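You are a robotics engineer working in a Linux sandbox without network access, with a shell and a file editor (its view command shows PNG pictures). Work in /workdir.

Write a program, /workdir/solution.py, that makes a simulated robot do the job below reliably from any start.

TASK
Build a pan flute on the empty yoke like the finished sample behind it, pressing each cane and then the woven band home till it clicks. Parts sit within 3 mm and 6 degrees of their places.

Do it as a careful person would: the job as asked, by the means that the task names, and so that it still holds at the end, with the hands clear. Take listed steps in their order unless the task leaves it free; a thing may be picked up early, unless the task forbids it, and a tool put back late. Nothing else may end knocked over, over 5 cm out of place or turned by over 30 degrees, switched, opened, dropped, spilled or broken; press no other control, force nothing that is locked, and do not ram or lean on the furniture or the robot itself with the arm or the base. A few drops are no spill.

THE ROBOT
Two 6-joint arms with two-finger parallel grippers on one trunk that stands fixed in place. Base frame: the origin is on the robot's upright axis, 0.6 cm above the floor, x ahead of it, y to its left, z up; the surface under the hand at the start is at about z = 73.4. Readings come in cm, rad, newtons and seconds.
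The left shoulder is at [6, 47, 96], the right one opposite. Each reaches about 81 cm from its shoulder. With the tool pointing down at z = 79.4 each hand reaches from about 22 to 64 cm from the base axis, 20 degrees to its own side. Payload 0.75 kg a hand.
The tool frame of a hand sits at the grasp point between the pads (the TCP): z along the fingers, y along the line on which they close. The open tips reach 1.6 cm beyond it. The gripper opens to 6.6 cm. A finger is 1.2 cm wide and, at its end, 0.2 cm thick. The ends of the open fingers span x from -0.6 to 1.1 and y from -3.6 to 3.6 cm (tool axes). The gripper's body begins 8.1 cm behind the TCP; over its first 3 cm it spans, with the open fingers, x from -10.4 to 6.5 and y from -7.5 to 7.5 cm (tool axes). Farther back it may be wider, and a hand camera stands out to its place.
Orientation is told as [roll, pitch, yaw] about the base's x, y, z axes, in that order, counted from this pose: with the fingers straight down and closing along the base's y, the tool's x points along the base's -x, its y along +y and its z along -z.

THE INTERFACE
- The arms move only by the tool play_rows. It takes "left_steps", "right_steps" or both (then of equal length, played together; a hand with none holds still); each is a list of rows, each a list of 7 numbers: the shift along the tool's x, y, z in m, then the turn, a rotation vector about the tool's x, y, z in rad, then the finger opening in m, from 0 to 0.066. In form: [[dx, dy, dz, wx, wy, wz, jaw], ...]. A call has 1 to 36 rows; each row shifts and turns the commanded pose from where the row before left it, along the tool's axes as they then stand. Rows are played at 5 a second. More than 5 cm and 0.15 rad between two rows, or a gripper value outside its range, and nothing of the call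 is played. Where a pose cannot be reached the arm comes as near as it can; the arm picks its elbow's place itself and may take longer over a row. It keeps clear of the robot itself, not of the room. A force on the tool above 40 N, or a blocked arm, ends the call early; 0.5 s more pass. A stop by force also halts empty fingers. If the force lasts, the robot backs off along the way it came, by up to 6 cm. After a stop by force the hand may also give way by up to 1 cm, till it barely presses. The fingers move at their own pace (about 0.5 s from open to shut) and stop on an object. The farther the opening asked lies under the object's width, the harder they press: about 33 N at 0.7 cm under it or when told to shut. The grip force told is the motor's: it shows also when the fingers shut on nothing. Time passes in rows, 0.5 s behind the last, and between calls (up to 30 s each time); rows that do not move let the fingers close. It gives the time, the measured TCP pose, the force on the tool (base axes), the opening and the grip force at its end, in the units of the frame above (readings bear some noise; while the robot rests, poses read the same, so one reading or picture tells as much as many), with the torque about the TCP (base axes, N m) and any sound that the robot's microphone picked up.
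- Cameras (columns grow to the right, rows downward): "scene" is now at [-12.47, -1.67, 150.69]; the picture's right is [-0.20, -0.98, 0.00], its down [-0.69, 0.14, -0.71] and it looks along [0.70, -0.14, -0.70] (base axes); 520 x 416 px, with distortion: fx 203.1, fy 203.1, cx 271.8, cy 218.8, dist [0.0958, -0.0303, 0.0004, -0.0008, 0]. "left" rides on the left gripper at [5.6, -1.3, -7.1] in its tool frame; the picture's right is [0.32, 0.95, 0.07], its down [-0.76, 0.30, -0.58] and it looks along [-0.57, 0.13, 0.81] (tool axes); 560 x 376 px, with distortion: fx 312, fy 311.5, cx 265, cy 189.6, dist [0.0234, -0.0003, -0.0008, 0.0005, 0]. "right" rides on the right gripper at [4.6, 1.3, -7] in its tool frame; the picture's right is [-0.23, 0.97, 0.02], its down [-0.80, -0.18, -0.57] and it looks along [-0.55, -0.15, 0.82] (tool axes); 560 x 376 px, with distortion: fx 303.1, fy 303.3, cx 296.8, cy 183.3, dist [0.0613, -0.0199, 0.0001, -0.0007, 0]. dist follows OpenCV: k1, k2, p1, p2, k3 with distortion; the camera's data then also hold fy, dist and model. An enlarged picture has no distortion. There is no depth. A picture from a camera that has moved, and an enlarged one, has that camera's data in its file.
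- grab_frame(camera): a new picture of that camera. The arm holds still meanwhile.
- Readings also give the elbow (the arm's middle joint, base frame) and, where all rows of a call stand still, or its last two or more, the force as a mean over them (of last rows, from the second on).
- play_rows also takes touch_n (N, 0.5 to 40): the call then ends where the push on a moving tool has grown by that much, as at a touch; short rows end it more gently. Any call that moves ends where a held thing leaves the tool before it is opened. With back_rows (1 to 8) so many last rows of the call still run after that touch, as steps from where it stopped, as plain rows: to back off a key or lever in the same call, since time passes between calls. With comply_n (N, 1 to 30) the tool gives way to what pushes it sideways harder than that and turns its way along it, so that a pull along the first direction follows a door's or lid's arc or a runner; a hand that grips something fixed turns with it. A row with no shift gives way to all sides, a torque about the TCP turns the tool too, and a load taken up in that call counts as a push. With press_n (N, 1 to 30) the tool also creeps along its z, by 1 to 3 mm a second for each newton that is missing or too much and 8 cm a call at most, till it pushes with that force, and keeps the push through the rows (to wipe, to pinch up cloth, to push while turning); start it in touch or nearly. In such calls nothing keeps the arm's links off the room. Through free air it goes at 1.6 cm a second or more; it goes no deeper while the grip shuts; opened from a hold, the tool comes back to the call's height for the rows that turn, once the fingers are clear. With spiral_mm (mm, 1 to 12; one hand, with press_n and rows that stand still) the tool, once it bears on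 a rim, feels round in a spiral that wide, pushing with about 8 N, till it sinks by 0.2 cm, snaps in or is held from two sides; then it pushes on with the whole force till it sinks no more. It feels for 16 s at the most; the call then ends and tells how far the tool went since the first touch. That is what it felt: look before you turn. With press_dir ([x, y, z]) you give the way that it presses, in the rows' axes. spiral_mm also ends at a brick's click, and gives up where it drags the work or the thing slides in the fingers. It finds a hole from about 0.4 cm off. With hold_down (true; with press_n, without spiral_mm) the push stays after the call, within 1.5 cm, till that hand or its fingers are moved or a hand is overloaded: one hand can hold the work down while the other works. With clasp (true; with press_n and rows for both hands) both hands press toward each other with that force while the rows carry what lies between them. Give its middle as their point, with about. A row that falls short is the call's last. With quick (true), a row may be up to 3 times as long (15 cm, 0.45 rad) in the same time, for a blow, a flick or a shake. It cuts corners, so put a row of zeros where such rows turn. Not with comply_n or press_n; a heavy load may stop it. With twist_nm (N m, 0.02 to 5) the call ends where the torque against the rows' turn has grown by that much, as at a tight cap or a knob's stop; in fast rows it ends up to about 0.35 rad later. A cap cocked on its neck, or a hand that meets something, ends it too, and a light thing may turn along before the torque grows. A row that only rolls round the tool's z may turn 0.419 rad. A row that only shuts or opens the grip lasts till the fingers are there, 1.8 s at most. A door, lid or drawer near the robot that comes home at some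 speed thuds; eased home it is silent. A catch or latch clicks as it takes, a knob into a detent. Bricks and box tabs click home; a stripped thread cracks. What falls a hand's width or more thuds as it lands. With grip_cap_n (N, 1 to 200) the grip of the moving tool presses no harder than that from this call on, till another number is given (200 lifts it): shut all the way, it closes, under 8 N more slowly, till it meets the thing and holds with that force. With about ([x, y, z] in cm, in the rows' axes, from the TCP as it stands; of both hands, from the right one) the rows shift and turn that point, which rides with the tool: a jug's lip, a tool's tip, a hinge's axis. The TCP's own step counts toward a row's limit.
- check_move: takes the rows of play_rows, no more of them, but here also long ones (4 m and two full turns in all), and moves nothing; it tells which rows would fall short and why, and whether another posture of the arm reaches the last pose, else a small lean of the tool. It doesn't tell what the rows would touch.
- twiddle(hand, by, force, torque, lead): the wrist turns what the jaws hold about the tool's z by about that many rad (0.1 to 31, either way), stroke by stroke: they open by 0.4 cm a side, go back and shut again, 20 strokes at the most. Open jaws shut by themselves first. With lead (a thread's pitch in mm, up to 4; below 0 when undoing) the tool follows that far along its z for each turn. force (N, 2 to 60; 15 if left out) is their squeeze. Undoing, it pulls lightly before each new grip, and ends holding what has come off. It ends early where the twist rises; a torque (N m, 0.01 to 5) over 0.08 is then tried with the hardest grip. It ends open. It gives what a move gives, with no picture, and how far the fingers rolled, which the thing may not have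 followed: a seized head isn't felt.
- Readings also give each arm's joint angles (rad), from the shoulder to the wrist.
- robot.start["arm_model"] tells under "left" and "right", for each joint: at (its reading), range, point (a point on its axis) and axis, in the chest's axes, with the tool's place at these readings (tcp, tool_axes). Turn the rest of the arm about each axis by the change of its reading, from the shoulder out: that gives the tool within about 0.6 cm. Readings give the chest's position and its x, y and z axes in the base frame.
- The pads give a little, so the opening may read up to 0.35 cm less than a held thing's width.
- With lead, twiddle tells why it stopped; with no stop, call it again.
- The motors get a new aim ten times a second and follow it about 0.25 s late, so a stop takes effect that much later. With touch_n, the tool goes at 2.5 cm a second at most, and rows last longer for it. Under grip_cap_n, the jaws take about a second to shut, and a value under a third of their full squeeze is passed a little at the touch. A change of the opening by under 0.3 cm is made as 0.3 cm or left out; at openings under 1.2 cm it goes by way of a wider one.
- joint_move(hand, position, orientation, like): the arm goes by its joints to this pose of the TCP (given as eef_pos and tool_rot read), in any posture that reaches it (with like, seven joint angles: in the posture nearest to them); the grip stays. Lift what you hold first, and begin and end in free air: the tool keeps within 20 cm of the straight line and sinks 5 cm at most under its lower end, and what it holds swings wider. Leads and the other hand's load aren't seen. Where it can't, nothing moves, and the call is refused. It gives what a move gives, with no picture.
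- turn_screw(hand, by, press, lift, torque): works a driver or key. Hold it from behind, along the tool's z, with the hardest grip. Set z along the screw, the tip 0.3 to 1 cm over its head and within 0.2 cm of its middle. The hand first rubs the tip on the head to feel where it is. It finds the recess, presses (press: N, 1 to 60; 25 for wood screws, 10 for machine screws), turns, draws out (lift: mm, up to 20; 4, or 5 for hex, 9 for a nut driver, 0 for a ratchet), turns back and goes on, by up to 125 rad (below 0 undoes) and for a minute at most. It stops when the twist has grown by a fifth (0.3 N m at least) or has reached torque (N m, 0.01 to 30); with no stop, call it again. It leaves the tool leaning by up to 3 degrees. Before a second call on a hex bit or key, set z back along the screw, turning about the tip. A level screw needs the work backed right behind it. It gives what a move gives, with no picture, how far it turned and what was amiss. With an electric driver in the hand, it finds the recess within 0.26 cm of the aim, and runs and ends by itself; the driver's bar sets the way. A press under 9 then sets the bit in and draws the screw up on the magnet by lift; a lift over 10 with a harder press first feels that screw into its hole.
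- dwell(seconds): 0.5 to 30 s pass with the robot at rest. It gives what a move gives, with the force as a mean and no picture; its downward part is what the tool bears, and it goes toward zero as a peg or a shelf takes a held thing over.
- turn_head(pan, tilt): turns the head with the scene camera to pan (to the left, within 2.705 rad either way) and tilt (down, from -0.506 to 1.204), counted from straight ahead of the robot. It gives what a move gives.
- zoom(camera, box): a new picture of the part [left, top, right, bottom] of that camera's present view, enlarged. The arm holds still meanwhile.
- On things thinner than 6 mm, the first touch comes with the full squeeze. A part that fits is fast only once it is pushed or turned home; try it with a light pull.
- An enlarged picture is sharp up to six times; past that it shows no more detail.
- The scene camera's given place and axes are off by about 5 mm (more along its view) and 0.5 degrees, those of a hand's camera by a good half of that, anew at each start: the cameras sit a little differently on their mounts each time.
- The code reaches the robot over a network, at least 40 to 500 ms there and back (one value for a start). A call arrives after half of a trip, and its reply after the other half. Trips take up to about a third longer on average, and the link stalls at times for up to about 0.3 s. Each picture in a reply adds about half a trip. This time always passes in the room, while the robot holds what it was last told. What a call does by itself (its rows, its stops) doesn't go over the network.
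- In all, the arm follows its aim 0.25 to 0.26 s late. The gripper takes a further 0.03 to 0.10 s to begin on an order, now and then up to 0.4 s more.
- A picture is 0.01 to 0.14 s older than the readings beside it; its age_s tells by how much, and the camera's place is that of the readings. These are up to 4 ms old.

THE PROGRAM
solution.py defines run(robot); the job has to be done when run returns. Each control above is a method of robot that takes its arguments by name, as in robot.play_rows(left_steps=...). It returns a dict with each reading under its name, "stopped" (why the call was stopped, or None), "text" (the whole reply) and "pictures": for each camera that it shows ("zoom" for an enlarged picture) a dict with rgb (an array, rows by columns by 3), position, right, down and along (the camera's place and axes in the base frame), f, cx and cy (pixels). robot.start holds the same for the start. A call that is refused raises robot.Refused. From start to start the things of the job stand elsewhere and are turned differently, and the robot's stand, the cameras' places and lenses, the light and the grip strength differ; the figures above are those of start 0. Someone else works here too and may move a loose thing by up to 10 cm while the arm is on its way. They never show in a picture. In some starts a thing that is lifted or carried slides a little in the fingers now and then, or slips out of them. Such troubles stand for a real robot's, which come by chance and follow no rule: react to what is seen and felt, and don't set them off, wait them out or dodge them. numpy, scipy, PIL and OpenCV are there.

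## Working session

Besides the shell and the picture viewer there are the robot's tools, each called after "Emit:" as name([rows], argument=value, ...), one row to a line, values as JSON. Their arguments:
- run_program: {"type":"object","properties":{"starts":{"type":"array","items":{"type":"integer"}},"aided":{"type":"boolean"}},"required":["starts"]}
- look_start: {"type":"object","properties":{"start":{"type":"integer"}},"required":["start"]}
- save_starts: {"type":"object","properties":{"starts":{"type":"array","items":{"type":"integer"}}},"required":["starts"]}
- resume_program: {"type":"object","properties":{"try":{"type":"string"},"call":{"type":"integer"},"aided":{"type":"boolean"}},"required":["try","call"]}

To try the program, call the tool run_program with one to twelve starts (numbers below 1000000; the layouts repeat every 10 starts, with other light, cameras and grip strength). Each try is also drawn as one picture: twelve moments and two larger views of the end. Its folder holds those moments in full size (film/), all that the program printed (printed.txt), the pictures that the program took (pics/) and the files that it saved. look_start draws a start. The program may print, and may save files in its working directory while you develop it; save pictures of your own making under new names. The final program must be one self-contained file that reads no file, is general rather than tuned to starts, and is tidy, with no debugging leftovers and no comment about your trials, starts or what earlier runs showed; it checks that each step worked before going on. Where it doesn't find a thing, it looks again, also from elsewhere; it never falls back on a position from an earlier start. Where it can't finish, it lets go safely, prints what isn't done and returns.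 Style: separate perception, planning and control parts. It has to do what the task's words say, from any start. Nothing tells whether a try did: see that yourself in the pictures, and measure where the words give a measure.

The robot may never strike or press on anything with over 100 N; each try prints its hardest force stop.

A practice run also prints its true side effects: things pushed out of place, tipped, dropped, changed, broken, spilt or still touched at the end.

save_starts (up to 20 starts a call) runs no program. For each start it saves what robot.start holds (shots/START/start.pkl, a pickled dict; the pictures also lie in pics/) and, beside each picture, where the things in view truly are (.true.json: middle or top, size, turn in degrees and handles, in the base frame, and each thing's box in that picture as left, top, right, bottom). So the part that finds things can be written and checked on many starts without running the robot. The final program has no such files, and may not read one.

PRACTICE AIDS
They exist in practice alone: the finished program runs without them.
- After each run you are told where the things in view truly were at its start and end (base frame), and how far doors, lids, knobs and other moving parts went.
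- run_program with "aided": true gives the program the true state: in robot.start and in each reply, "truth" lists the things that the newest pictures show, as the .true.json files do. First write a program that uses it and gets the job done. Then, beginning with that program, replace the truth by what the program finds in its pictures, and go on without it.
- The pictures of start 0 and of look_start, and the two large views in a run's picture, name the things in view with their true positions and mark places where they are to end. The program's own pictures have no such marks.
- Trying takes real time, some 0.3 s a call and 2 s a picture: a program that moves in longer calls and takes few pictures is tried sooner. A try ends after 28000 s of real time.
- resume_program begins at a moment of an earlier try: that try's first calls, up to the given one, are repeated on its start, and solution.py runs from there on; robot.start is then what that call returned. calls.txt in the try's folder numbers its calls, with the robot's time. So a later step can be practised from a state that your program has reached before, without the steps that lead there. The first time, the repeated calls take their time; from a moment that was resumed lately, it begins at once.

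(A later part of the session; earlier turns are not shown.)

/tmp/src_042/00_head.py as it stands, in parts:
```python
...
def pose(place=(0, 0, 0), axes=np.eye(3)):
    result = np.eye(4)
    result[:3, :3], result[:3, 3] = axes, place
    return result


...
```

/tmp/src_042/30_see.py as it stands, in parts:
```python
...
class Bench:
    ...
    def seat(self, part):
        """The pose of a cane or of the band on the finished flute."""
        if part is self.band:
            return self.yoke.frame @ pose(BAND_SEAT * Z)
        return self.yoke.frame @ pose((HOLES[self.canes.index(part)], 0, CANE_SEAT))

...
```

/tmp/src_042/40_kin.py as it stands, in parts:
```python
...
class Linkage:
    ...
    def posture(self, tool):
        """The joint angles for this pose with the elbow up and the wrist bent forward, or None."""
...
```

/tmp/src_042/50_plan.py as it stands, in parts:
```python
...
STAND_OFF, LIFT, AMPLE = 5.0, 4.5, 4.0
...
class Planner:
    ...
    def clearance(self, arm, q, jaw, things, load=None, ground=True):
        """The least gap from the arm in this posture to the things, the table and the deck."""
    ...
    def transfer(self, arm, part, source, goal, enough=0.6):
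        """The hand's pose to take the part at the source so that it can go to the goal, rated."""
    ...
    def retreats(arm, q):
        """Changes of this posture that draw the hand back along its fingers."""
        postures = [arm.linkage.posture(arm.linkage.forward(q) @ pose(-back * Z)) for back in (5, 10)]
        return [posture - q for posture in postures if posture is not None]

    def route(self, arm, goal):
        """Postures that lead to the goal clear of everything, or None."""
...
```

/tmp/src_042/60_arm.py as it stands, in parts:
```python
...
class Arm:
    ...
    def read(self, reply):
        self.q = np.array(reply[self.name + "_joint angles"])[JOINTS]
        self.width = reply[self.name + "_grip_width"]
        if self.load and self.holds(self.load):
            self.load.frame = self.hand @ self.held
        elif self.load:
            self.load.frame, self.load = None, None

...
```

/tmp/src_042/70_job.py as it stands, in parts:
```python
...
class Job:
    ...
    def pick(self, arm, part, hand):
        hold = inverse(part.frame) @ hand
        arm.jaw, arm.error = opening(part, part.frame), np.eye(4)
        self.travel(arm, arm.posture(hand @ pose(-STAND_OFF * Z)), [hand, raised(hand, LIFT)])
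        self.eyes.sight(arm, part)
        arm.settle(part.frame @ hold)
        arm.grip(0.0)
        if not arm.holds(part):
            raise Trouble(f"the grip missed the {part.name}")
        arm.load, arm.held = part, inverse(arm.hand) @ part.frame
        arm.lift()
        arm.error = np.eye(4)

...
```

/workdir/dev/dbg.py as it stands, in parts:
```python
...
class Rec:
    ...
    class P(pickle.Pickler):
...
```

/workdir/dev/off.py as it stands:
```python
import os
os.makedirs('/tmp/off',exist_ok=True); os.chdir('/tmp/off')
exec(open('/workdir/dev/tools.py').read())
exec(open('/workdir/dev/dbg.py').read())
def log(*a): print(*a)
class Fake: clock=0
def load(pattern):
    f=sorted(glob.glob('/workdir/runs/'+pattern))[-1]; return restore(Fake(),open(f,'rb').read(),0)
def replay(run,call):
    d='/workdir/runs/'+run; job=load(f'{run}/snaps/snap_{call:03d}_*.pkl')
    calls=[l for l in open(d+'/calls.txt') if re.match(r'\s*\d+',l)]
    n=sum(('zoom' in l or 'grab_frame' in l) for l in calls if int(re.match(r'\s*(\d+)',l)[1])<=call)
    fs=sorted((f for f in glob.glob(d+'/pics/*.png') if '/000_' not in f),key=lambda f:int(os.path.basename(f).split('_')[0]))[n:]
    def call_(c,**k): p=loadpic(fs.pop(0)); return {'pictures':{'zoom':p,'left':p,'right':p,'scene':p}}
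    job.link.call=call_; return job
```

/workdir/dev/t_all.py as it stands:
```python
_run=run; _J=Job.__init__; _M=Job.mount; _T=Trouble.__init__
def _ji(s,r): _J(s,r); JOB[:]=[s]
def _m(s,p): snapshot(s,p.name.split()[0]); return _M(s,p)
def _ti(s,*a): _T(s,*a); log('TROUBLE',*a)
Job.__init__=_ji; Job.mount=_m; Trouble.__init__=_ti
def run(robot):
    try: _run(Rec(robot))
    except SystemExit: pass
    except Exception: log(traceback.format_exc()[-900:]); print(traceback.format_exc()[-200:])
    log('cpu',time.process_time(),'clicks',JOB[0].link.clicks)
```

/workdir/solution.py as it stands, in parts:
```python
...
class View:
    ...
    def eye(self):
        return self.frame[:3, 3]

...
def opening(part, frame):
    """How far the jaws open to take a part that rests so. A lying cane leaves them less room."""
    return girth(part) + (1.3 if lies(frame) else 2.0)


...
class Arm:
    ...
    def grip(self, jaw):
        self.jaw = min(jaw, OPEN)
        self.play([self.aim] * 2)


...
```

Emit:
run_program(starts=[150,151,152,153,154,155,156,157,158,159,160,161])

```text
start 150: the program ran to its end; ended at 699 s after 385 calls; force stops 0; side effects: none; picture: runs/042_start150/film.png
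truly, at the start (base frame, cm): red-banded cane middle [52.4, 9.4, 83.4], turned -91.0 degrees; orange-banded cane middle [52.5, 19.8, 82.5], turned -91.0 degrees; yellow-banded cane middle [52.0, -36.8, 81.7], turned -91.0 degrees; green-banded cane middle [51.9, -42.0, 81.3], turned -91.0 degrees; teal-banded cane middle [52.5, 14.6, 80.6], turned -91.0 degrees; blue-banded cane middle [51.9, -47.2, 80.0], turned -91.0 degrees; purple-banded cane middle [52.4, 4.2, 79.5], turned -91.0 degrees; woven band middle [34.4, -28.9, 75.4], turned 87.0 degrees; comb frame middle [56.2, 88.4, 80.4], turned -91.0 degrees; crown board middle [38.6, 96.1, 75.8], turned -91.0 degrees; flute yoke middle [51.2, -15.0, 79.3], turned -91.0 degrees; foundation frame middle [56.3, 93.4, 80.4], turned -91.0 degrees; comb frame middle [56.4, 98.4, 80.4], turned -91.0 degrees
truly, at the end (base frame, cm): red-banded cane middle [51.2, -8.7, 83.8], turned -65.0 degrees; orange-banded cane middle [51.2, -11.0, 82.9], turned 20.0 degrees; yellow-banded cane middle [51.2, -13.3, 82.1], turned 72.0 degrees; green-banded cane middle [51.2, -15.5, 81.7], turned 75.0 degrees; teal-banded cane middle [51.1, -17.6, 81.0], turned -133.0 degrees; blue-banded cane middle [51.1, -19.7, 80.4], turned 102.0 degrees; purple-banded cane middle [51.1, -21.6, 79.9], turned -27.0 degrees; woven band middle [51.2, -15.0, 80.8], turned -91.0 degrees; flute yoke middle [51.2, -15.0, 79.3], turned -91.0 degrees
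The pan flute is built.

start 151: the program ran to its end; ended at 676 s after 383 calls; force stops 0; side effects: none; picture: runs/042_start151/film.png
truly, at the start (base frame, cm): red-banded cane middle [54.2, -40.6, 82.7], turned -89.0 degrees; orange-banded cane middle [53.0, 10.8, 81.8], turned -89.0 degrees; yellow-banded cane middle [52.7, 21.2, 81.0], turned -89.0 degrees; green-banded cane middle [54.1, -35.4, 80.6], turned -89.0 degrees; teal-banded cane middle [53.1, 5.6, 79.9], turned -89.0 degrees; blue-banded cane middle [52.9, 16.0, 79.3], turned -89.0 degrees; purple-banded cane middle [54.3, -45.8, 78.8], turned -89.0 degrees; woven band middle [41.9, -25.1, 74.7], turned -70.0 degrees; comb frame middle [54.1, 90.0, 79.7], turned -89.0 degrees; flute yoke middle [52.6, -13.6, 78.6], turned -89.0 degrees; foundation frame middle [54.0, 95.0, 79.7], turned -89.0 degrees; crown board middle [36.2, 97.0, 75.1], turned -89.0 degrees; comb frame middle [53.9, 100.0, 79.7], turned -89.0 degrees
truly, at the end (base frame, cm): red-banded cane middle [52.4, -7.3, 83.1], turned -85.0 degrees; orange-banded cane middle [52.4, -9.6, 82.2], turned 167.0 degrees; yellow-banded cane middle [52.5, -11.9, 81.4], turned 17.0 degrees; green-banded cane middle [52.5, -14.1, 81.0], turned 75.0 degrees; teal-banded cane middle [52.6, -16.2, 80.3], turned -29.0 degrees; blue-banded cane middle [52.6, -18.3, 79.7], turned 18.0 degrees; purple-banded cane middle [52.7, -20.2, 79.2], turned 82.0 degrees; woven band middle [52.5, -13.6, 80.1], turned -89.0 degrees
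The pan flute is built.

start 152: the program ran to its end; ended at 778 s after 404 calls; force stops 0; side effects: none; picture: runs/042_start152/film.png
truly, at the start (base frame, cm): red-banded cane middle [53.9, 7.0, 83.6], turned -88.0 degrees; orange-banded cane middle [55.8, -44.3, 82.7], turned -88.0 degrees; yellow-banded cane middle [53.5, 17.4, 81.9], turned -88.0 degrees; green-banded cane middle [54.1, 1.8, 81.5], turned -88.0 degrees; teal-banded cane middle [55.6, -39.1, 80.8], turned -88.0 degrees; blue-banded cane middle [56.0, -49.5, 80.2], turned -88.0 degrees; purple-banded cane middle [53.7, 12.2, 79.7], turned -88.0 degrees; woven band middle [35.0, -27.3, 75.6], turned -77.0 degrees; flute yoke middle [53.8, -17.4, 79.5], turned -88.0 degrees
truly, at the end (base frame, cm): red-banded cane middle [53.6, -11.1, 84.0], turned -53.0 degrees; orange-banded cane middle [53.6, -13.4, 83.1], turned -85.0 degrees; yellow-banded cane middle [53.7, -15.7, 82.3], turned 44.0 degrees; green-banded cane middle [53.8, -17.9, 81.9], turned -11.0 degrees; teal-banded cane middle [53.9, -20.0, 81.2], turned 78.0 degrees; blue-banded cane middle [54.0, -22.1, 80.6], turned -72.0 degrees; purple-banded cane middle [54.0, -24.0, 80.1], turned -73.0 degrees; woven band middle [53.8, -17.4, 81.0], turned -88.0 degrees; flute yoke middle [53.8, -17.4, 79.5], turned -88.0 degrees
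Trying again, as there is no clear way for the right arm.
The pan flute is built.

start 153: the program ran to its end; ended at 1059 s after 514 calls; force stops 0; side effects: none; picture: runs/042_start153/film.png
truly, at the start (base frame, cm): red-banded cane middle [59.1, -24.5, 82.0], turned -90.0 degrees; orange-banded cane middle [58.8, 21.7, 81.1], turned -90.0 degrees; yellow-banded cane middle [58.8, 32.1, 80.3], turned -90.0 degrees; green-banded cane middle [59.1, -29.7, 79.9], turned -90.0 degrees; teal-banded cane middle [58.9, 16.5, 79.2], turned -90.0 degrees; blue-banded cane middle [58.8, 26.9, 78.6], turned -90.0 degrees; purple-banded cane middle [59.2, -34.9, 78.1], turned -90.0 degrees; woven band middle [47.5, -28.7, 74.0], turned -90.0 degrees; flute yoke middle [58.0, -2.7, 77.9], turned -90.0 degrees; comb frame middle [61.4, 100.8, 79.0], turned -90.0 degrees; crown board middle [43.6, 108.2, 74.4], turned -90.0 degrees; foundation frame middle [61.4, 105.8, 79.0], turned -90.0 degrees; comb frame middle [61.3, 110.8, 79.0], turned -90.0 degrees
truly, at the end (base frame, cm): red-banded cane middle [58.0, 3.7, 82.4], turned 15.0 degrees; orange-banded cane middle [58.0, 1.3, 81.5], turned 156.0 degrees; yellow-banded cane middle [58.0, -1.0, 80.7], turned -115.0 degrees; green-banded cane middle [58.0, -3.2, 80.3], turned -86.0 degrees; teal-banded cane middle [58.0, -5.3, 79.6], turned 154.0 degrees; blue-banded cane middle [58.0, -7.3, 79.0], turned -109.0 degrees; purple-banded cane middle [58.0, -9.3, 78.5], turned -90.0 degrees; woven band middle [58.0, -2.7, 79.4], turned -90.0 degrees
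The pan flute is built.

start 154: the program ran to its end; ended at 1153 s after 440 calls; force stops 0; side effects: none; picture: runs/042_start154/film.png
truly, at the start (base frame, cm): red-banded cane middle [56.6, -26.5, 83.5], turned -89.0 degrees; orange-banded cane middle [55.8, 24.8, 82.6], turned -89.0 degrees; yellow-banded cane middle [56.7, -31.7, 81.8], turned -89.0 degrees; green-banded cane middle [55.9, 14.5, 81.4], turned -89.0 degrees; teal-banded cane middle [55.9, 19.6, 80.7], turned -89.0 degrees; blue-banded cane middle [56.7, -36.9, 80.1], turned -89.0 degrees; purple-banded cane middle [55.7, 30.0, 79.6], turned -89.0 degrees; woven band middle [45.6, -17.7, 75.5], turned -53.0 degrees; comb frame middle [57.6, 98.8, 80.5], turned -89.0 degrees; crown board middle [39.8, 106.0, 75.9], turned -89.0 degrees
truly, at the end (base frame, cm): red-banded cane middle [55.2, 1.6, 83.9], turned 26.0 degrees; orange-banded cane middle [55.2, -0.8, 83.0], turned 154.0 degrees; yellow-banded cane middle [55.2, -3.1, 82.2], turned 51.0 degrees; green-banded cane middle [55.3, -5.3, 81.8], turned 124.0 degrees; teal-banded cane middle [55.3, -7.4, 81.1], turned 123.0 degrees; blue-banded cane middle [55.3, -9.4, 80.5], turned -77.0 degrees; purple-banded cane middle [55.4, -11.4, 80.0], turned -119.0 degrees; woven band middle [55.3, -4.8, 80.9], turned -89.0 degrees
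The pan flute is built.

start 155: the program ran to its end; ended at 1169 s after 490 calls; force stops 0; side effects: none; picture: runs/042_start155/film.png
truly, at the start (base frame, cm): red-banded cane middle [61.5, 30.1, 82.5], turned -90.0 degrees; orange-banded cane middle [61.5, 40.5, 81.6], turned -90.0 degrees; yellow-banded cane middle [61.5, 35.3, 80.8], turned -90.0 degrees; green-banded cane middle [61.5, 45.7, 80.4], turned -90.0 degrees; teal-banded cane middle [61.7, -16.1, 79.8], turned -90.0 degrees; blue-banded cane middle [61.7, -10.9, 79.2], turned -90.0 degrees; purple-banded cane middle [61.7, -21.3, 78.6], turned -90.0 degrees; woven band middle [39.3, -3.1, 74.6], turned -131.0 degrees
truly, at the end (base frame, cm): red-banded cane middle [60.6, 17.3, 82.9], turned 147.0 degrees; orange-banded cane middle [60.6, 14.9, 82.0], turned -93.0 degrees; yellow-banded cane middle [60.6, 12.6, 81.2], turned -78.0 degrees; green-banded cane middle [60.6, 10.4, 80.8], turned -94.0 degrees; teal-banded cane middle [60.6, 8.3, 80.2], turned 146.0 degrees; blue-banded cane middle [60.6, 6.3, 79.6], turned -15.0 degrees; purple-banded cane middle [60.6, 4.3, 79.0], turned -42.0 degrees; woven band middle [60.6, 10.9, 79.9], turned -89.0 degrees
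The pan flute is built.

start 156: the program ran to its end; ended at 748 s after 454 calls; force stops 0; side effects: none; picture: runs/042_start156/film.png
truly, at the start (base frame, cm): red-banded cane middle [57.1, 15.9, 82.9], turned -88.0 degrees; orange-banded cane middle [58.6, -35.5, 82.0], turned -88.0 degrees; yellow-banded cane middle [56.9, 21.1, 81.2], turned -88.0 degrees; green-banded cane middle [58.4, -30.3, 80.8], turned -88.0 degrees; teal-banded cane middle [57.2, 10.7, 80.1], turned -88.0 degrees; blue-banded cane middle [56.8, 26.1, 79.5], turned -86.0 degrees; purple-banded cane middle [58.7, -40.7, 79.0], turned -88.0 degrees; woven band middle [49.7, -28.7, 74.9], turned -102.0 degrees; flute yoke middle [56.8, -8.5, 78.8], turned -88.0 degrees; comb frame middle [57.8, 95.0, 79.9], turned -88.0 degrees; crown board middle [39.9, 102.0, 75.3], turned -88.0 degrees; foundation frame middle [57.7, 100.0, 79.9], turned -88.0 degrees
truly, at the end (base frame, cm): red-banded cane middle [56.6, -2.2, 83.3], turned 146.0 degrees; orange-banded cane middle [56.7, -4.6, 82.4], turned -79.0 degrees; yellow-banded cane middle [56.8, -6.8, 81.6], turned 113.0 degrees; green-banded cane middle [56.8, -9.0, 81.2], turned -83.0 degrees; teal-banded cane middle [56.9, -11.2, 80.5], turned 166.0 degrees; blue-banded cane middle [57.0, -13.2, 79.9], turned -104.0 degrees; purple-banded cane middle [57.0, -15.2, 79.4], turned -74.0 degrees; woven band middle [56.8, -8.6, 80.3], turned -88.0 degrees
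The pan flute is built.

start 157: the program ran to its end; ended at 789 s after 414 calls; force stops 0; side effects: none; picture: runs/042_start157/film.png
truly, at the start (base frame, cm): red-banded cane middle [54.0, 7.9, 81.8], turned -88.0 degrees; orange-banded cane middle [55.4, -38.3, 80.9], turned -88.0 degrees; yellow-banded cane middle [54.1, 2.7, 80.1], turned -88.0 degrees; green-banded cane middle [55.8, -48.7, 79.7], turned -88.0 degrees; teal-banded cane middle [53.8, 13.1, 79.0], turned -88.0 degrees; blue-banded cane middle [55.6, -43.5, 78.4], turned -88.0 degrees; purple-banded cane middle [53.6, 18.3, 77.9], turned -88.0 degrees; woven band middle [45.4, -26.0, 73.8], turned -88.0 degrees
truly, at the end (base frame, cm): red-banded cane middle [53.5, -10.2, 82.2], turned 152.0 degrees; orange-banded cane middle [53.6, -12.5, 81.3], turned 78.0 degrees; yellow-banded cane middle [53.7, -14.8, 80.5], turned -13.0 degrees; green-banded cane middle [53.8, -17.0, 80.1], turned -72.0 degrees; teal-banded cane middle [53.8, -19.1, 79.4], turned -73.0 degrees; blue-banded cane middle [53.9, -21.2, 78.8], turned 79.0 degrees; purple-banded cane middle [54.0, -23.1, 78.3], turned -100.0 degrees; woven band middle [53.7, -16.5, 79.2], turned -88.0 degrees; flute yoke middle [53.7, -16.5, 77.7], turned -88.0 degrees
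The pan flute is built.

start 158: the program ran to its end; ended at 706 s after 427 calls; force stops 0; side effects: none; picture: runs/042_start158/film.png
truly, at the start (base frame, cm): red-banded cane middle [57.0, -29.5, 81.9], turned -85.0 degrees; orange-banded cane middle [51.4, 32.1, 81.0], turned -85.0 degrees; yellow-banded cane middle [51.9, 26.9, 80.3], turned -85.0 degrees; green-banded cane middle [56.6, -24.3, 79.8], turned -85.0 degrees; teal-banded cane middle [52.4, 21.7, 79.2], turned -85.0 degrees; blue-banded cane middle [57.5, -34.7, 78.6], turned -85.0 degrees; purple-banded cane middle [52.9, 16.5, 78.0], turned -85.0 degrees; woven band middle [41.5, -13.3, 74.0], turned -110.0 degrees; flute yoke middle [53.6, -2.7, 77.9], turned -85.0 degrees
truly, at the end (base frame, cm): red-banded cane middle [53.0, 3.6, 82.3], turned -97.0 degrees; orange-banded cane middle [53.2, 1.3, 81.4], turned -21.0 degrees; yellow-banded cane middle [53.4, -1.0, 80.6], turned -112.0 degrees; green-banded cane middle [53.6, -3.2, 80.2], turned 45.0 degrees; teal-banded cane middle [53.8, -5.3, 79.6], turned -100.0 degrees; blue-banded cane middle [54.0, -7.4, 79.0], turned -76.0 degrees; purple-banded cane middle [54.2, -9.3, 78.4], turned 139.0 degrees; woven band middle [53.6, -2.7, 79.3], turned -85.0 degrees
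The pan flute is built.

start 159: the program ran to its end; ended at 1148 s after 445 calls; force stops 0; side effects: none; picture: runs/042_start159/film.png
truly, at the start (base frame, cm): red-banded cane middle [60.4, -27.7, 82.4], turned -87.0 degrees; orange-banded cane middle [57.4, 23.6, 81.5], turned -87.0 degrees; yellow-banded cane middle [60.7, -32.9, 80.7], turned -87.0 degrees; green-banded cane middle [56.8, 34.0, 80.3], turned -87.0 degrees; teal-banded cane middle [57.1, 28.8, 79.6], turned -87.0 degrees; blue-banded cane middle [57.7, 18.4, 79.0], turned -87.0 degrees; purple-banded cane middle [60.1, -22.5, 78.5], turned -87.0 degrees; woven band middle [49.6, -25.1, 74.4], turned -88.0 degrees
truly, at the end (base frame, cm): red-banded cane middle [57.5, 5.5, 82.8], turned 19.0 degrees; orange-banded cane middle [57.6, 3.2, 81.9], turned 144.0 degrees; yellow-banded cane middle [57.7, 0.9, 81.1], turned -91.0 degrees; green-banded cane middle [57.8, -1.3, 80.7], turned -113.0 degrees; teal-banded cane middle [57.9, -3.4, 80.0], turned -114.0 degrees; blue-banded cane middle [58.0, -5.5, 79.4], turned -22.0 degrees; purple-banded cane middle [58.2, -7.4, 78.9], turned 10.0 degrees; woven band middle [57.8, -0.8, 79.8], turned -87.0 degrees
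The pan flute is built.

start 160: the program ran to its end; ended at 724 s after 398 calls; force stops 0; side effects: none; picture: runs/042_start160/film.png
truly, at the start (base frame, cm): red-banded cane middle [52.4, 9.4, 82.4], turned -91.0 degrees; orange-banded cane middle [52.5, 19.8, 81.5], turned -91.0 degrees; yellow-banded cane middle [52.0, -36.8, 80.7], turned -91.0 degrees; green-banded cane middle [51.9, -42.0, 80.3], turned -91.0 degrees; teal-banded cane middle [52.5, 14.6, 79.6], turned -91.0 degrees; blue-banded cane middle [51.9, -47.2, 79.0], turned -91.0 degrees; purple-banded cane middle [52.4, 4.2, 78.5], turned -91.0 degrees; woven band middle [34.4, -28.9, 74.4], turned 87.0 degrees; flute yoke middle [51.2, -15.0, 78.3], turned -91.0 degrees
truly, at the end (base frame, cm): red-banded cane middle [51.2, -8.7, 82.8], turned -66.0 degrees; orange-banded cane middle [51.2, -11.0, 81.9], turned 18.0 degrees; yellow-banded cane middle [51.2, -13.3, 81.1], turned 71.0 degrees; green-banded cane middle [51.1, -15.5, 80.7], turned 75.0 degrees; teal-banded cane middle [51.1, -17.6, 80.0], turned -105.0 degrees; blue-banded cane middle [51.1, -19.7, 79.4], turned 88.0 degrees; purple-banded cane middle [51.1, -21.6, 78.9], turned -47.0 degrees; woven band middle [51.1, -15.0, 79.7], turned -91.0 degrees; flute yoke middle [51.1, -15.0, 78.3], turned -91.0 degrees
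The pan flute is built.

start 161: the program ran to its end; ended at 730 s after 380 calls; force stops 0; side effects: none; picture: runs/042_start161/film.png
truly, at the start (base frame, cm): red-banded cane middle [54.2, -40.6, 83.1], turned -89.0 degrees; orange-banded cane middle [53.0, 10.8, 82.2], turned -89.0 degrees; yellow-banded cane middle [52.7, 21.2, 81.4], turned -89.0 degrees; green-banded cane middle [54.1, -35.4, 81.0], turned -89.0 degrees; teal-banded cane middle [53.1, 5.6, 80.4], turned -89.0 degrees; blue-banded cane middle [52.9, 16.0, 79.8], turned -89.0 degrees; purple-banded cane middle [54.3, -45.8, 79.2], turned -89.0 degrees; woven band middle [41.9, -25.1, 75.2], turned -70.0 degrees; flute yoke middle [52.6, -13.6, 79.1], turned -89.0 degrees; comb frame middle [54.1, 90.0, 80.2], turned -89.0 degrees; foundation frame middle [54.0, 95.0, 80.2], turned -89.0 degrees; crown board middle [36.2, 97.0, 75.6], turned -89.0 degrees
truly, at the end (base frame, cm): red-banded cane middle [52.4, -7.3, 83.5], turned -85.0 degrees; orange-banded cane middle [52.4, -9.7, 82.6], turned -74.0 degrees; yellow-banded cane middle [52.5, -11.9, 81.8], turned 19.0 degrees; green-banded cane middle [52.5, -14.1, 81.4], turned 75.0 degrees; teal-banded cane middle [52.6, -16.3, 80.8], turned -11.0 degrees; blue-banded cane middle [52.6, -18.3, 80.2], turned -106.0 degrees; purple-banded cane middle [52.7, -20.3, 79.6], turned 78.0 degrees; woven band middle [52.5, -13.7, 80.5], turned -89.0 degrees
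The pan flute is built.
```

View /workdir/runs/042_start152/film.png

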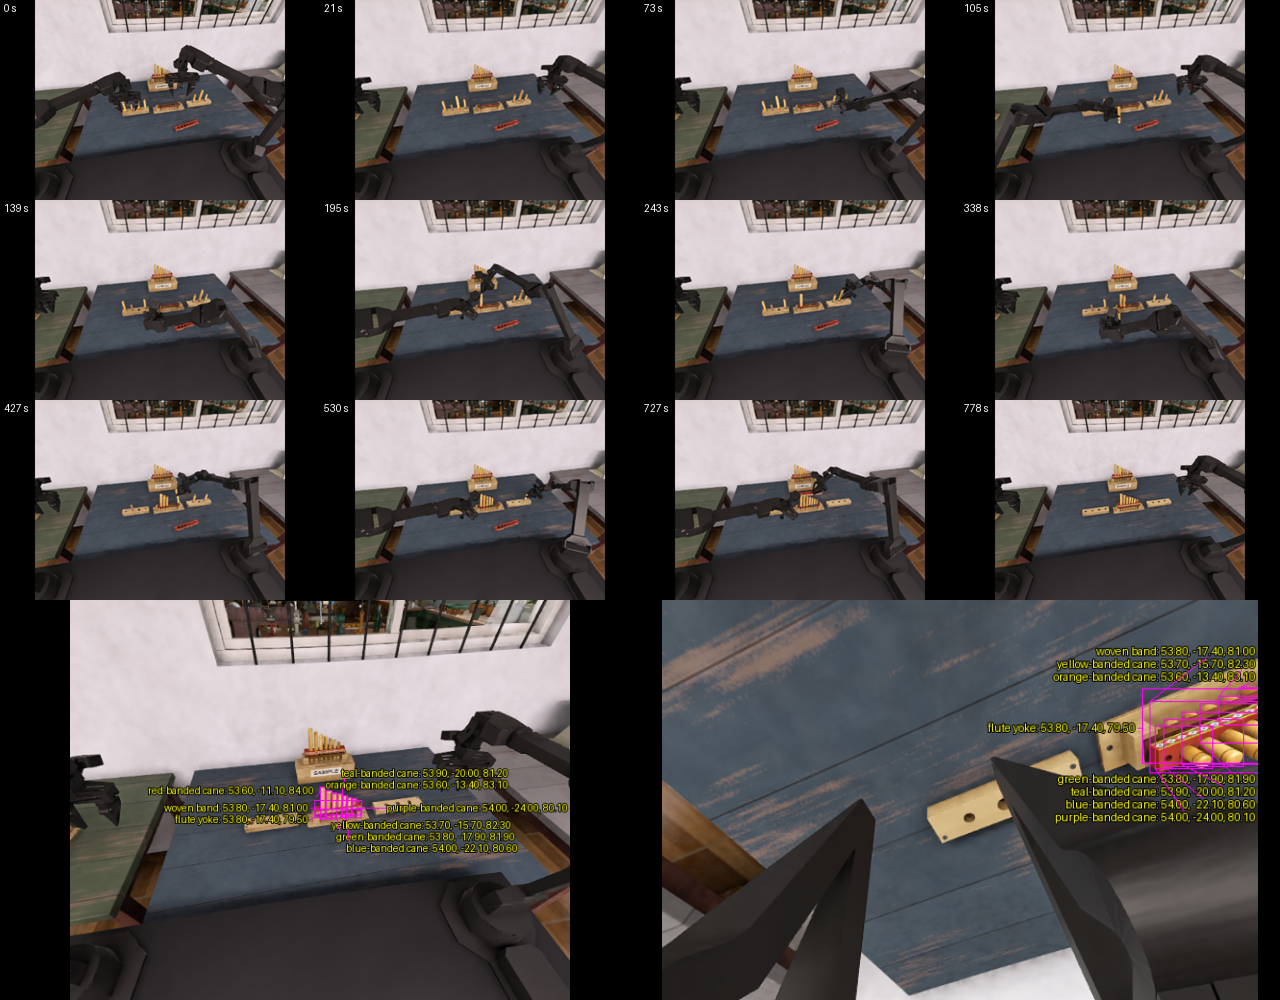

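```bash
cd /workdir; grep -n -B14 -A30 "TROUBLE" runs/042_start152/dbg.txt | grep -v "  fit " | cut -c1-170; for d in runs/042_*; do echo $d $(tail -1 $d/dbg.txt) push_home=$(grep -c "> push_home" $d/dbg.txt) enters=$(grep -c "> enter" $d/dbg.txt) dips=$(grep -c "> dip" $d/dbg.txt) picks=$(grep -c "> pick" $d/dbg.txt); done; grep -h TEXT runs/042_*/dbg.txt | sed 's/^\[[0-9]*\] *//' | sort | uniq -c
```

```text
112-[96]    PRESS calls 4 moved [ 0.81 -1.28 -1.96]
113-[98]    slide right miss mm [ 1.87 -1.19 -3.85] deg [-0.1   0.11 -0.04] F [-14.  -7.  -3.] w 0.0
114-[98] > post_helper t=209
118-[100]    INSPECT red cane True [0.34 0.35 0.14] tilt [-0.14  0.37] f 41 clicks 1 []
119-[100] SNAP orange
120-[100] > mount orange cane t=209
121-[100] > fetch orange cane t=209
122-[100]    transfer right orange cane 0.00 at [-0.  -0.   7.8] lean 60 az 92 q [-0.29  0.88  1.26  0.94  1.5  -2.28]
123-[100] > pick right orange cane  t=209
124-[100] > travel right   t=209
125-[100] > travel left  t=209
126:[101] TROUBLE there is no clear way for the right arm
127-[101] > recover t=216
128-[101] > park t=216
129-[102] > release left t=218
130-[103]    grip left 7.4 -> 6.55 0.0
131-[104] > release right t=220
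132-[105]    grip right 4.65 -> 4.7 0.0
133-[105] > travel left  t=222
134-[107] > travel right  t=224
142-[117] SNAP orange
143-[117] > mount orange cane t=229
144-[117] > fetch orange cane t=229
145-[117]    transfer right orange cane 0.00 at [-0.  -0.   7.8] lean 50 az 92 q [-0.25  0.82  1.29  0.81  1.41 -2.22]
146-[117] > pick right orange cane  t=229
147-[117] > travel right   t=229
150-[120]    slide right miss mm [-0.   -0.72 -0.11] deg [-0.19 -0.14 -0.36] F [ 1. -1.  2.] w 3.8
151-[121]    grip right 0.0 -> 1.68 32.6
152-[122]    slide right miss mm [ 0.91 -0.04  0.54] deg [ 0.11 -0.18  0.19] F [-1. -0. -5.] w 1.68
153-[123]    slide right miss mm [-0.27 -0.48  1.35] deg [-0.26 -0.1  -0.03] F [10. -2. -4.] w 1.68
154-[124]    slide right miss mm [ 0.93 -0.54 -0.19] deg [-0.16  0.07 -0.19] F [ 0.  0. -5.] w 1.68
155-[124] > insert orange cane  t=249
156-[124] > bring right   left t=249
runs/042_start150 [385] cpu 85.911332038 clicks 8 push_home=1 enters=7 dips=3 picks=10
runs/042_start151 [383] cpu 83.950545815 clicks 8 push_home=0 enters=7 dips=2 picks=11
runs/042_start152 [404] cpu 84.961963331 clicks 8 push_home=2 enters=7 dips=2 picks=12
runs/042_start153 [514] cpu 100.796440681 clicks 8 push_home=2 enters=7 dips=4 picks=12
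runs/042_start154 [440] cpu 81.485135703 clicks 8 push_home=0 enters=7 dips=2 picks=12
runs/042_start155 [490] cpu 92.218462293 clicks 8 push_home=2 enters=7 dips=3 picks=11
runs/042_start156 [454] cpu 88.341221984 clicks 8 push_home=3 enters=7 dips=2 picks=12
runs/042_start157 [414] cpu 85.2731293 clicks 8 push_home=0 enters=7 dips=2 picks=11
runs/042_start158 [427] cpu 84.335357209 clicks 8 push_home=1 enters=7 dips=2 picks=12
runs/042_start159 [445] cpu 88.168857984 clicks 8 push_home=1 enters=7 dips=3 picks=12
runs/042_start160 [398] cpu 82.41396838 clicks 8 push_home=1 enters=8 dips=2 picks=10
runs/042_start161 [380] cpu 88.126993149 clicks 8 push_home=0 enters=7 dips=2 picks=11
     96 TEXT heard: snap
```

```bash
cd /workdir && cat > /tmp/t13.py <<'E'
exec(open('/workdir/dev/off.py').read())
job=load('042_start152/snaps/snap_101_a.pkl'); b=job.bench; P=job.planner; arm=job.builder; part=b.canes[1]
r,hand=P.transfer(arm,part,part.frame,b.seat(part)); print(r)
goal=arm.posture(hand@pose(-STAND_OFF*Z))
things=b.things()
print('w',arm.width,'gap start',P.clearance(arm,arm.q,arm.width,things),'goal',P.clearance(arm,goal,arm.width,things))
print(arm.q,goal); print(arm.hand[:3,3],arm.hand[:3,2],b.canes[0].frame[:3,3])
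for t in things: print(t.name,round(P.clearance(arm,arm.q,arm.width,[t],ground=False),2),round(P.clearance(arm,goal,arm.width,[t],ground=False),2))
print(P.route(arm,goal))
lifts = [np.array([0, -up - back, 2 * back, 0, 0, 0]) for up in (0, 0.12, 0.25, 0.45) for back in (0, 0.2)]
for nm,q0 in (('start',arm.q),('goal',goal)):
  for l in lifts[1:]+P.retreats(arm,q0):
    print(nm,l,[round(float(P.clearance(arm,q0+s*l,arm.width,things)),1) for s in np.linspace(0,1,9)])
E
python3 /tmp/t13.py
```

```text
0.6550397173165783
w 0.0 gap start 2.006986754438697 goal 0.5832567864532505
[ 0.49  0.83  0.68  0.47  1.48 -1.35] [-0.32  0.8   1.2   0.78  1.53 -2.18]
[ 52.54 -10.37  96.58] [-0.1   0.48 -0.87] [ 52.11 -10.15  75.96]
 4.0 4.0
 4.0 4.0
 4.0 4.0
 4.0 4.0
red cane 2.01 4.0
orange cane 4.0 1.81
yellow cane 4.0 4.0
green cane 4.0 4.0
teal cane 4.0 4.0
blue cane 4.0 0.58
purple cane 4.0 4.0
band 4.0 4.0
[array([ 0.49,  0.83,  0.68,  0.47,  1.48, -1.35]), array([-0.32,  0.68,  1.2 ,  0.78,  1.53, -2.18]), array([-0.32,  0.8 ,  1.2 ,  0.78,  1.53, -2.18])]
start [ 0.  -0.2  0.4  0.   0.   0. ] [2.0, 1.9, 1.9, 2.1, 2.5, 3.1, 3.9, 4.0, 4.0]
start [ 0.   -0.12  0.    0.    0.    0.  ] [2.0, 2.9, 3.8, 4.0, 4.0, 4.0, 4.0, 4.0, 4.0]
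start [ 0.   -0.32  0.4   0.    0.    0.  ] [2.0, 2.7, 3.5, 4.0, 4.0, 4.0, 4.0, 4.0, 4.0]
start [ 0.   -0.25  0.    0.    0.    0.  ] [2.0, 3.8, 4.0, 4.0, 4.0, 4.0, 4.0, 4.0, 4.0]
start [ 0.   -0.45  0.4   0.    0.    0.  ] [2.0, 3.7, 4.0, 4.0, 4.0, 4.0, 4.0, 4.0, 4.0]
start [ 0.   -0.45  0.    0.    0.    0.  ] [2.0, 4.0, 4.0, 4.0, 4.0, 4.0, 4.0, 4.0, 4.0]
start [ 0.   -0.65  0.4   0.    0.    0.  ] [2.0, 4.0, 4.0, 4.0, 4.0, 4.0, 4.0, 4.0, 4.0]
start [-0.04 -0.01 -0.14  0.01  0.14  0.03] [2.0, 2.6, 3.2, 3.8, 4.0, 4.0, 4.0, 4.0, 4.0]
goal [ 0.  -0.2  0.4  0.   0.   0. ] [0.6, 0.8, 1.1, 1.6, 2.2, 2.7, 3.3, 3.9, 4.0]
goal [ 0.   -0.12  0.    0.    0.    0.  ] [0.6, 1.1, 1.7, 1.9, 2.0, 2.0, 2.2, 2.5, 3.0]
goal [ 0.   -0.32  0.4   0.    0.    0.  ] [0.6, 1.4, 1.5, 1.9, 2.4, 3.1, 4.0, 4.0, 4.0]
goal [ 0.   -0.25  0.    0.    0.    0.  ] [0.6, 1.8, 2.0, 2.2, 3.1, 4.0, 4.0, 4.0, 4.0]
goal [ 0.   -0.45  0.4   0.    0.    0.  ] [0.6, 1.6, 1.5, 2.1, 3.0, 4.0, 4.0, 4.0, 4.0]
goal [ 0.   -0.45  0.    0.    0.    0.  ] [0.6, 2.0, 2.7, 4.0, 4.0, 4.0, 4.0, 4.0, 4.0]
goal [ 0.   -0.65  0.4   0.    0.    0.  ] [0.6, 1.6, 2.3, 4.0, 4.0, 4.0, 4.0, 4.0, 4.0]
goal [-0.07  0.01 -0.13 -0.02  0.13  0.04] [0.6, 0.7, 0.9, 1.2, 1.7, 2.2, 2.7, 3.2, 3.8]
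goal [-0.13  0.05 -0.32 -0.03  0.28  0.1 ] [0.6, 0.9, 1.7, 2.7, 3.8, 4.0, 4.0, 4.0, 4.0]
```

```bash
cd /workdir && python3 - <<'E'
p='src/70_job.py'; s=open(p).read()
old="        arm.jaw, arm.error = opening(part, part.frame), np.eye(4)\n"
assert old in s
s=s.replace(old,"        arm.grip(opening(part, part.frame))\n        arm.error = np.eye(4)\n")
open(p,'w').write(s)
E
cat src/*.py dev/dbg.py dev/t_all.py > solution.py; rm -rf /tmp/src_043; cp -r src /tmp/src_043; python3 -m py_compile solution.py && echo ok
```

```text
ok
```

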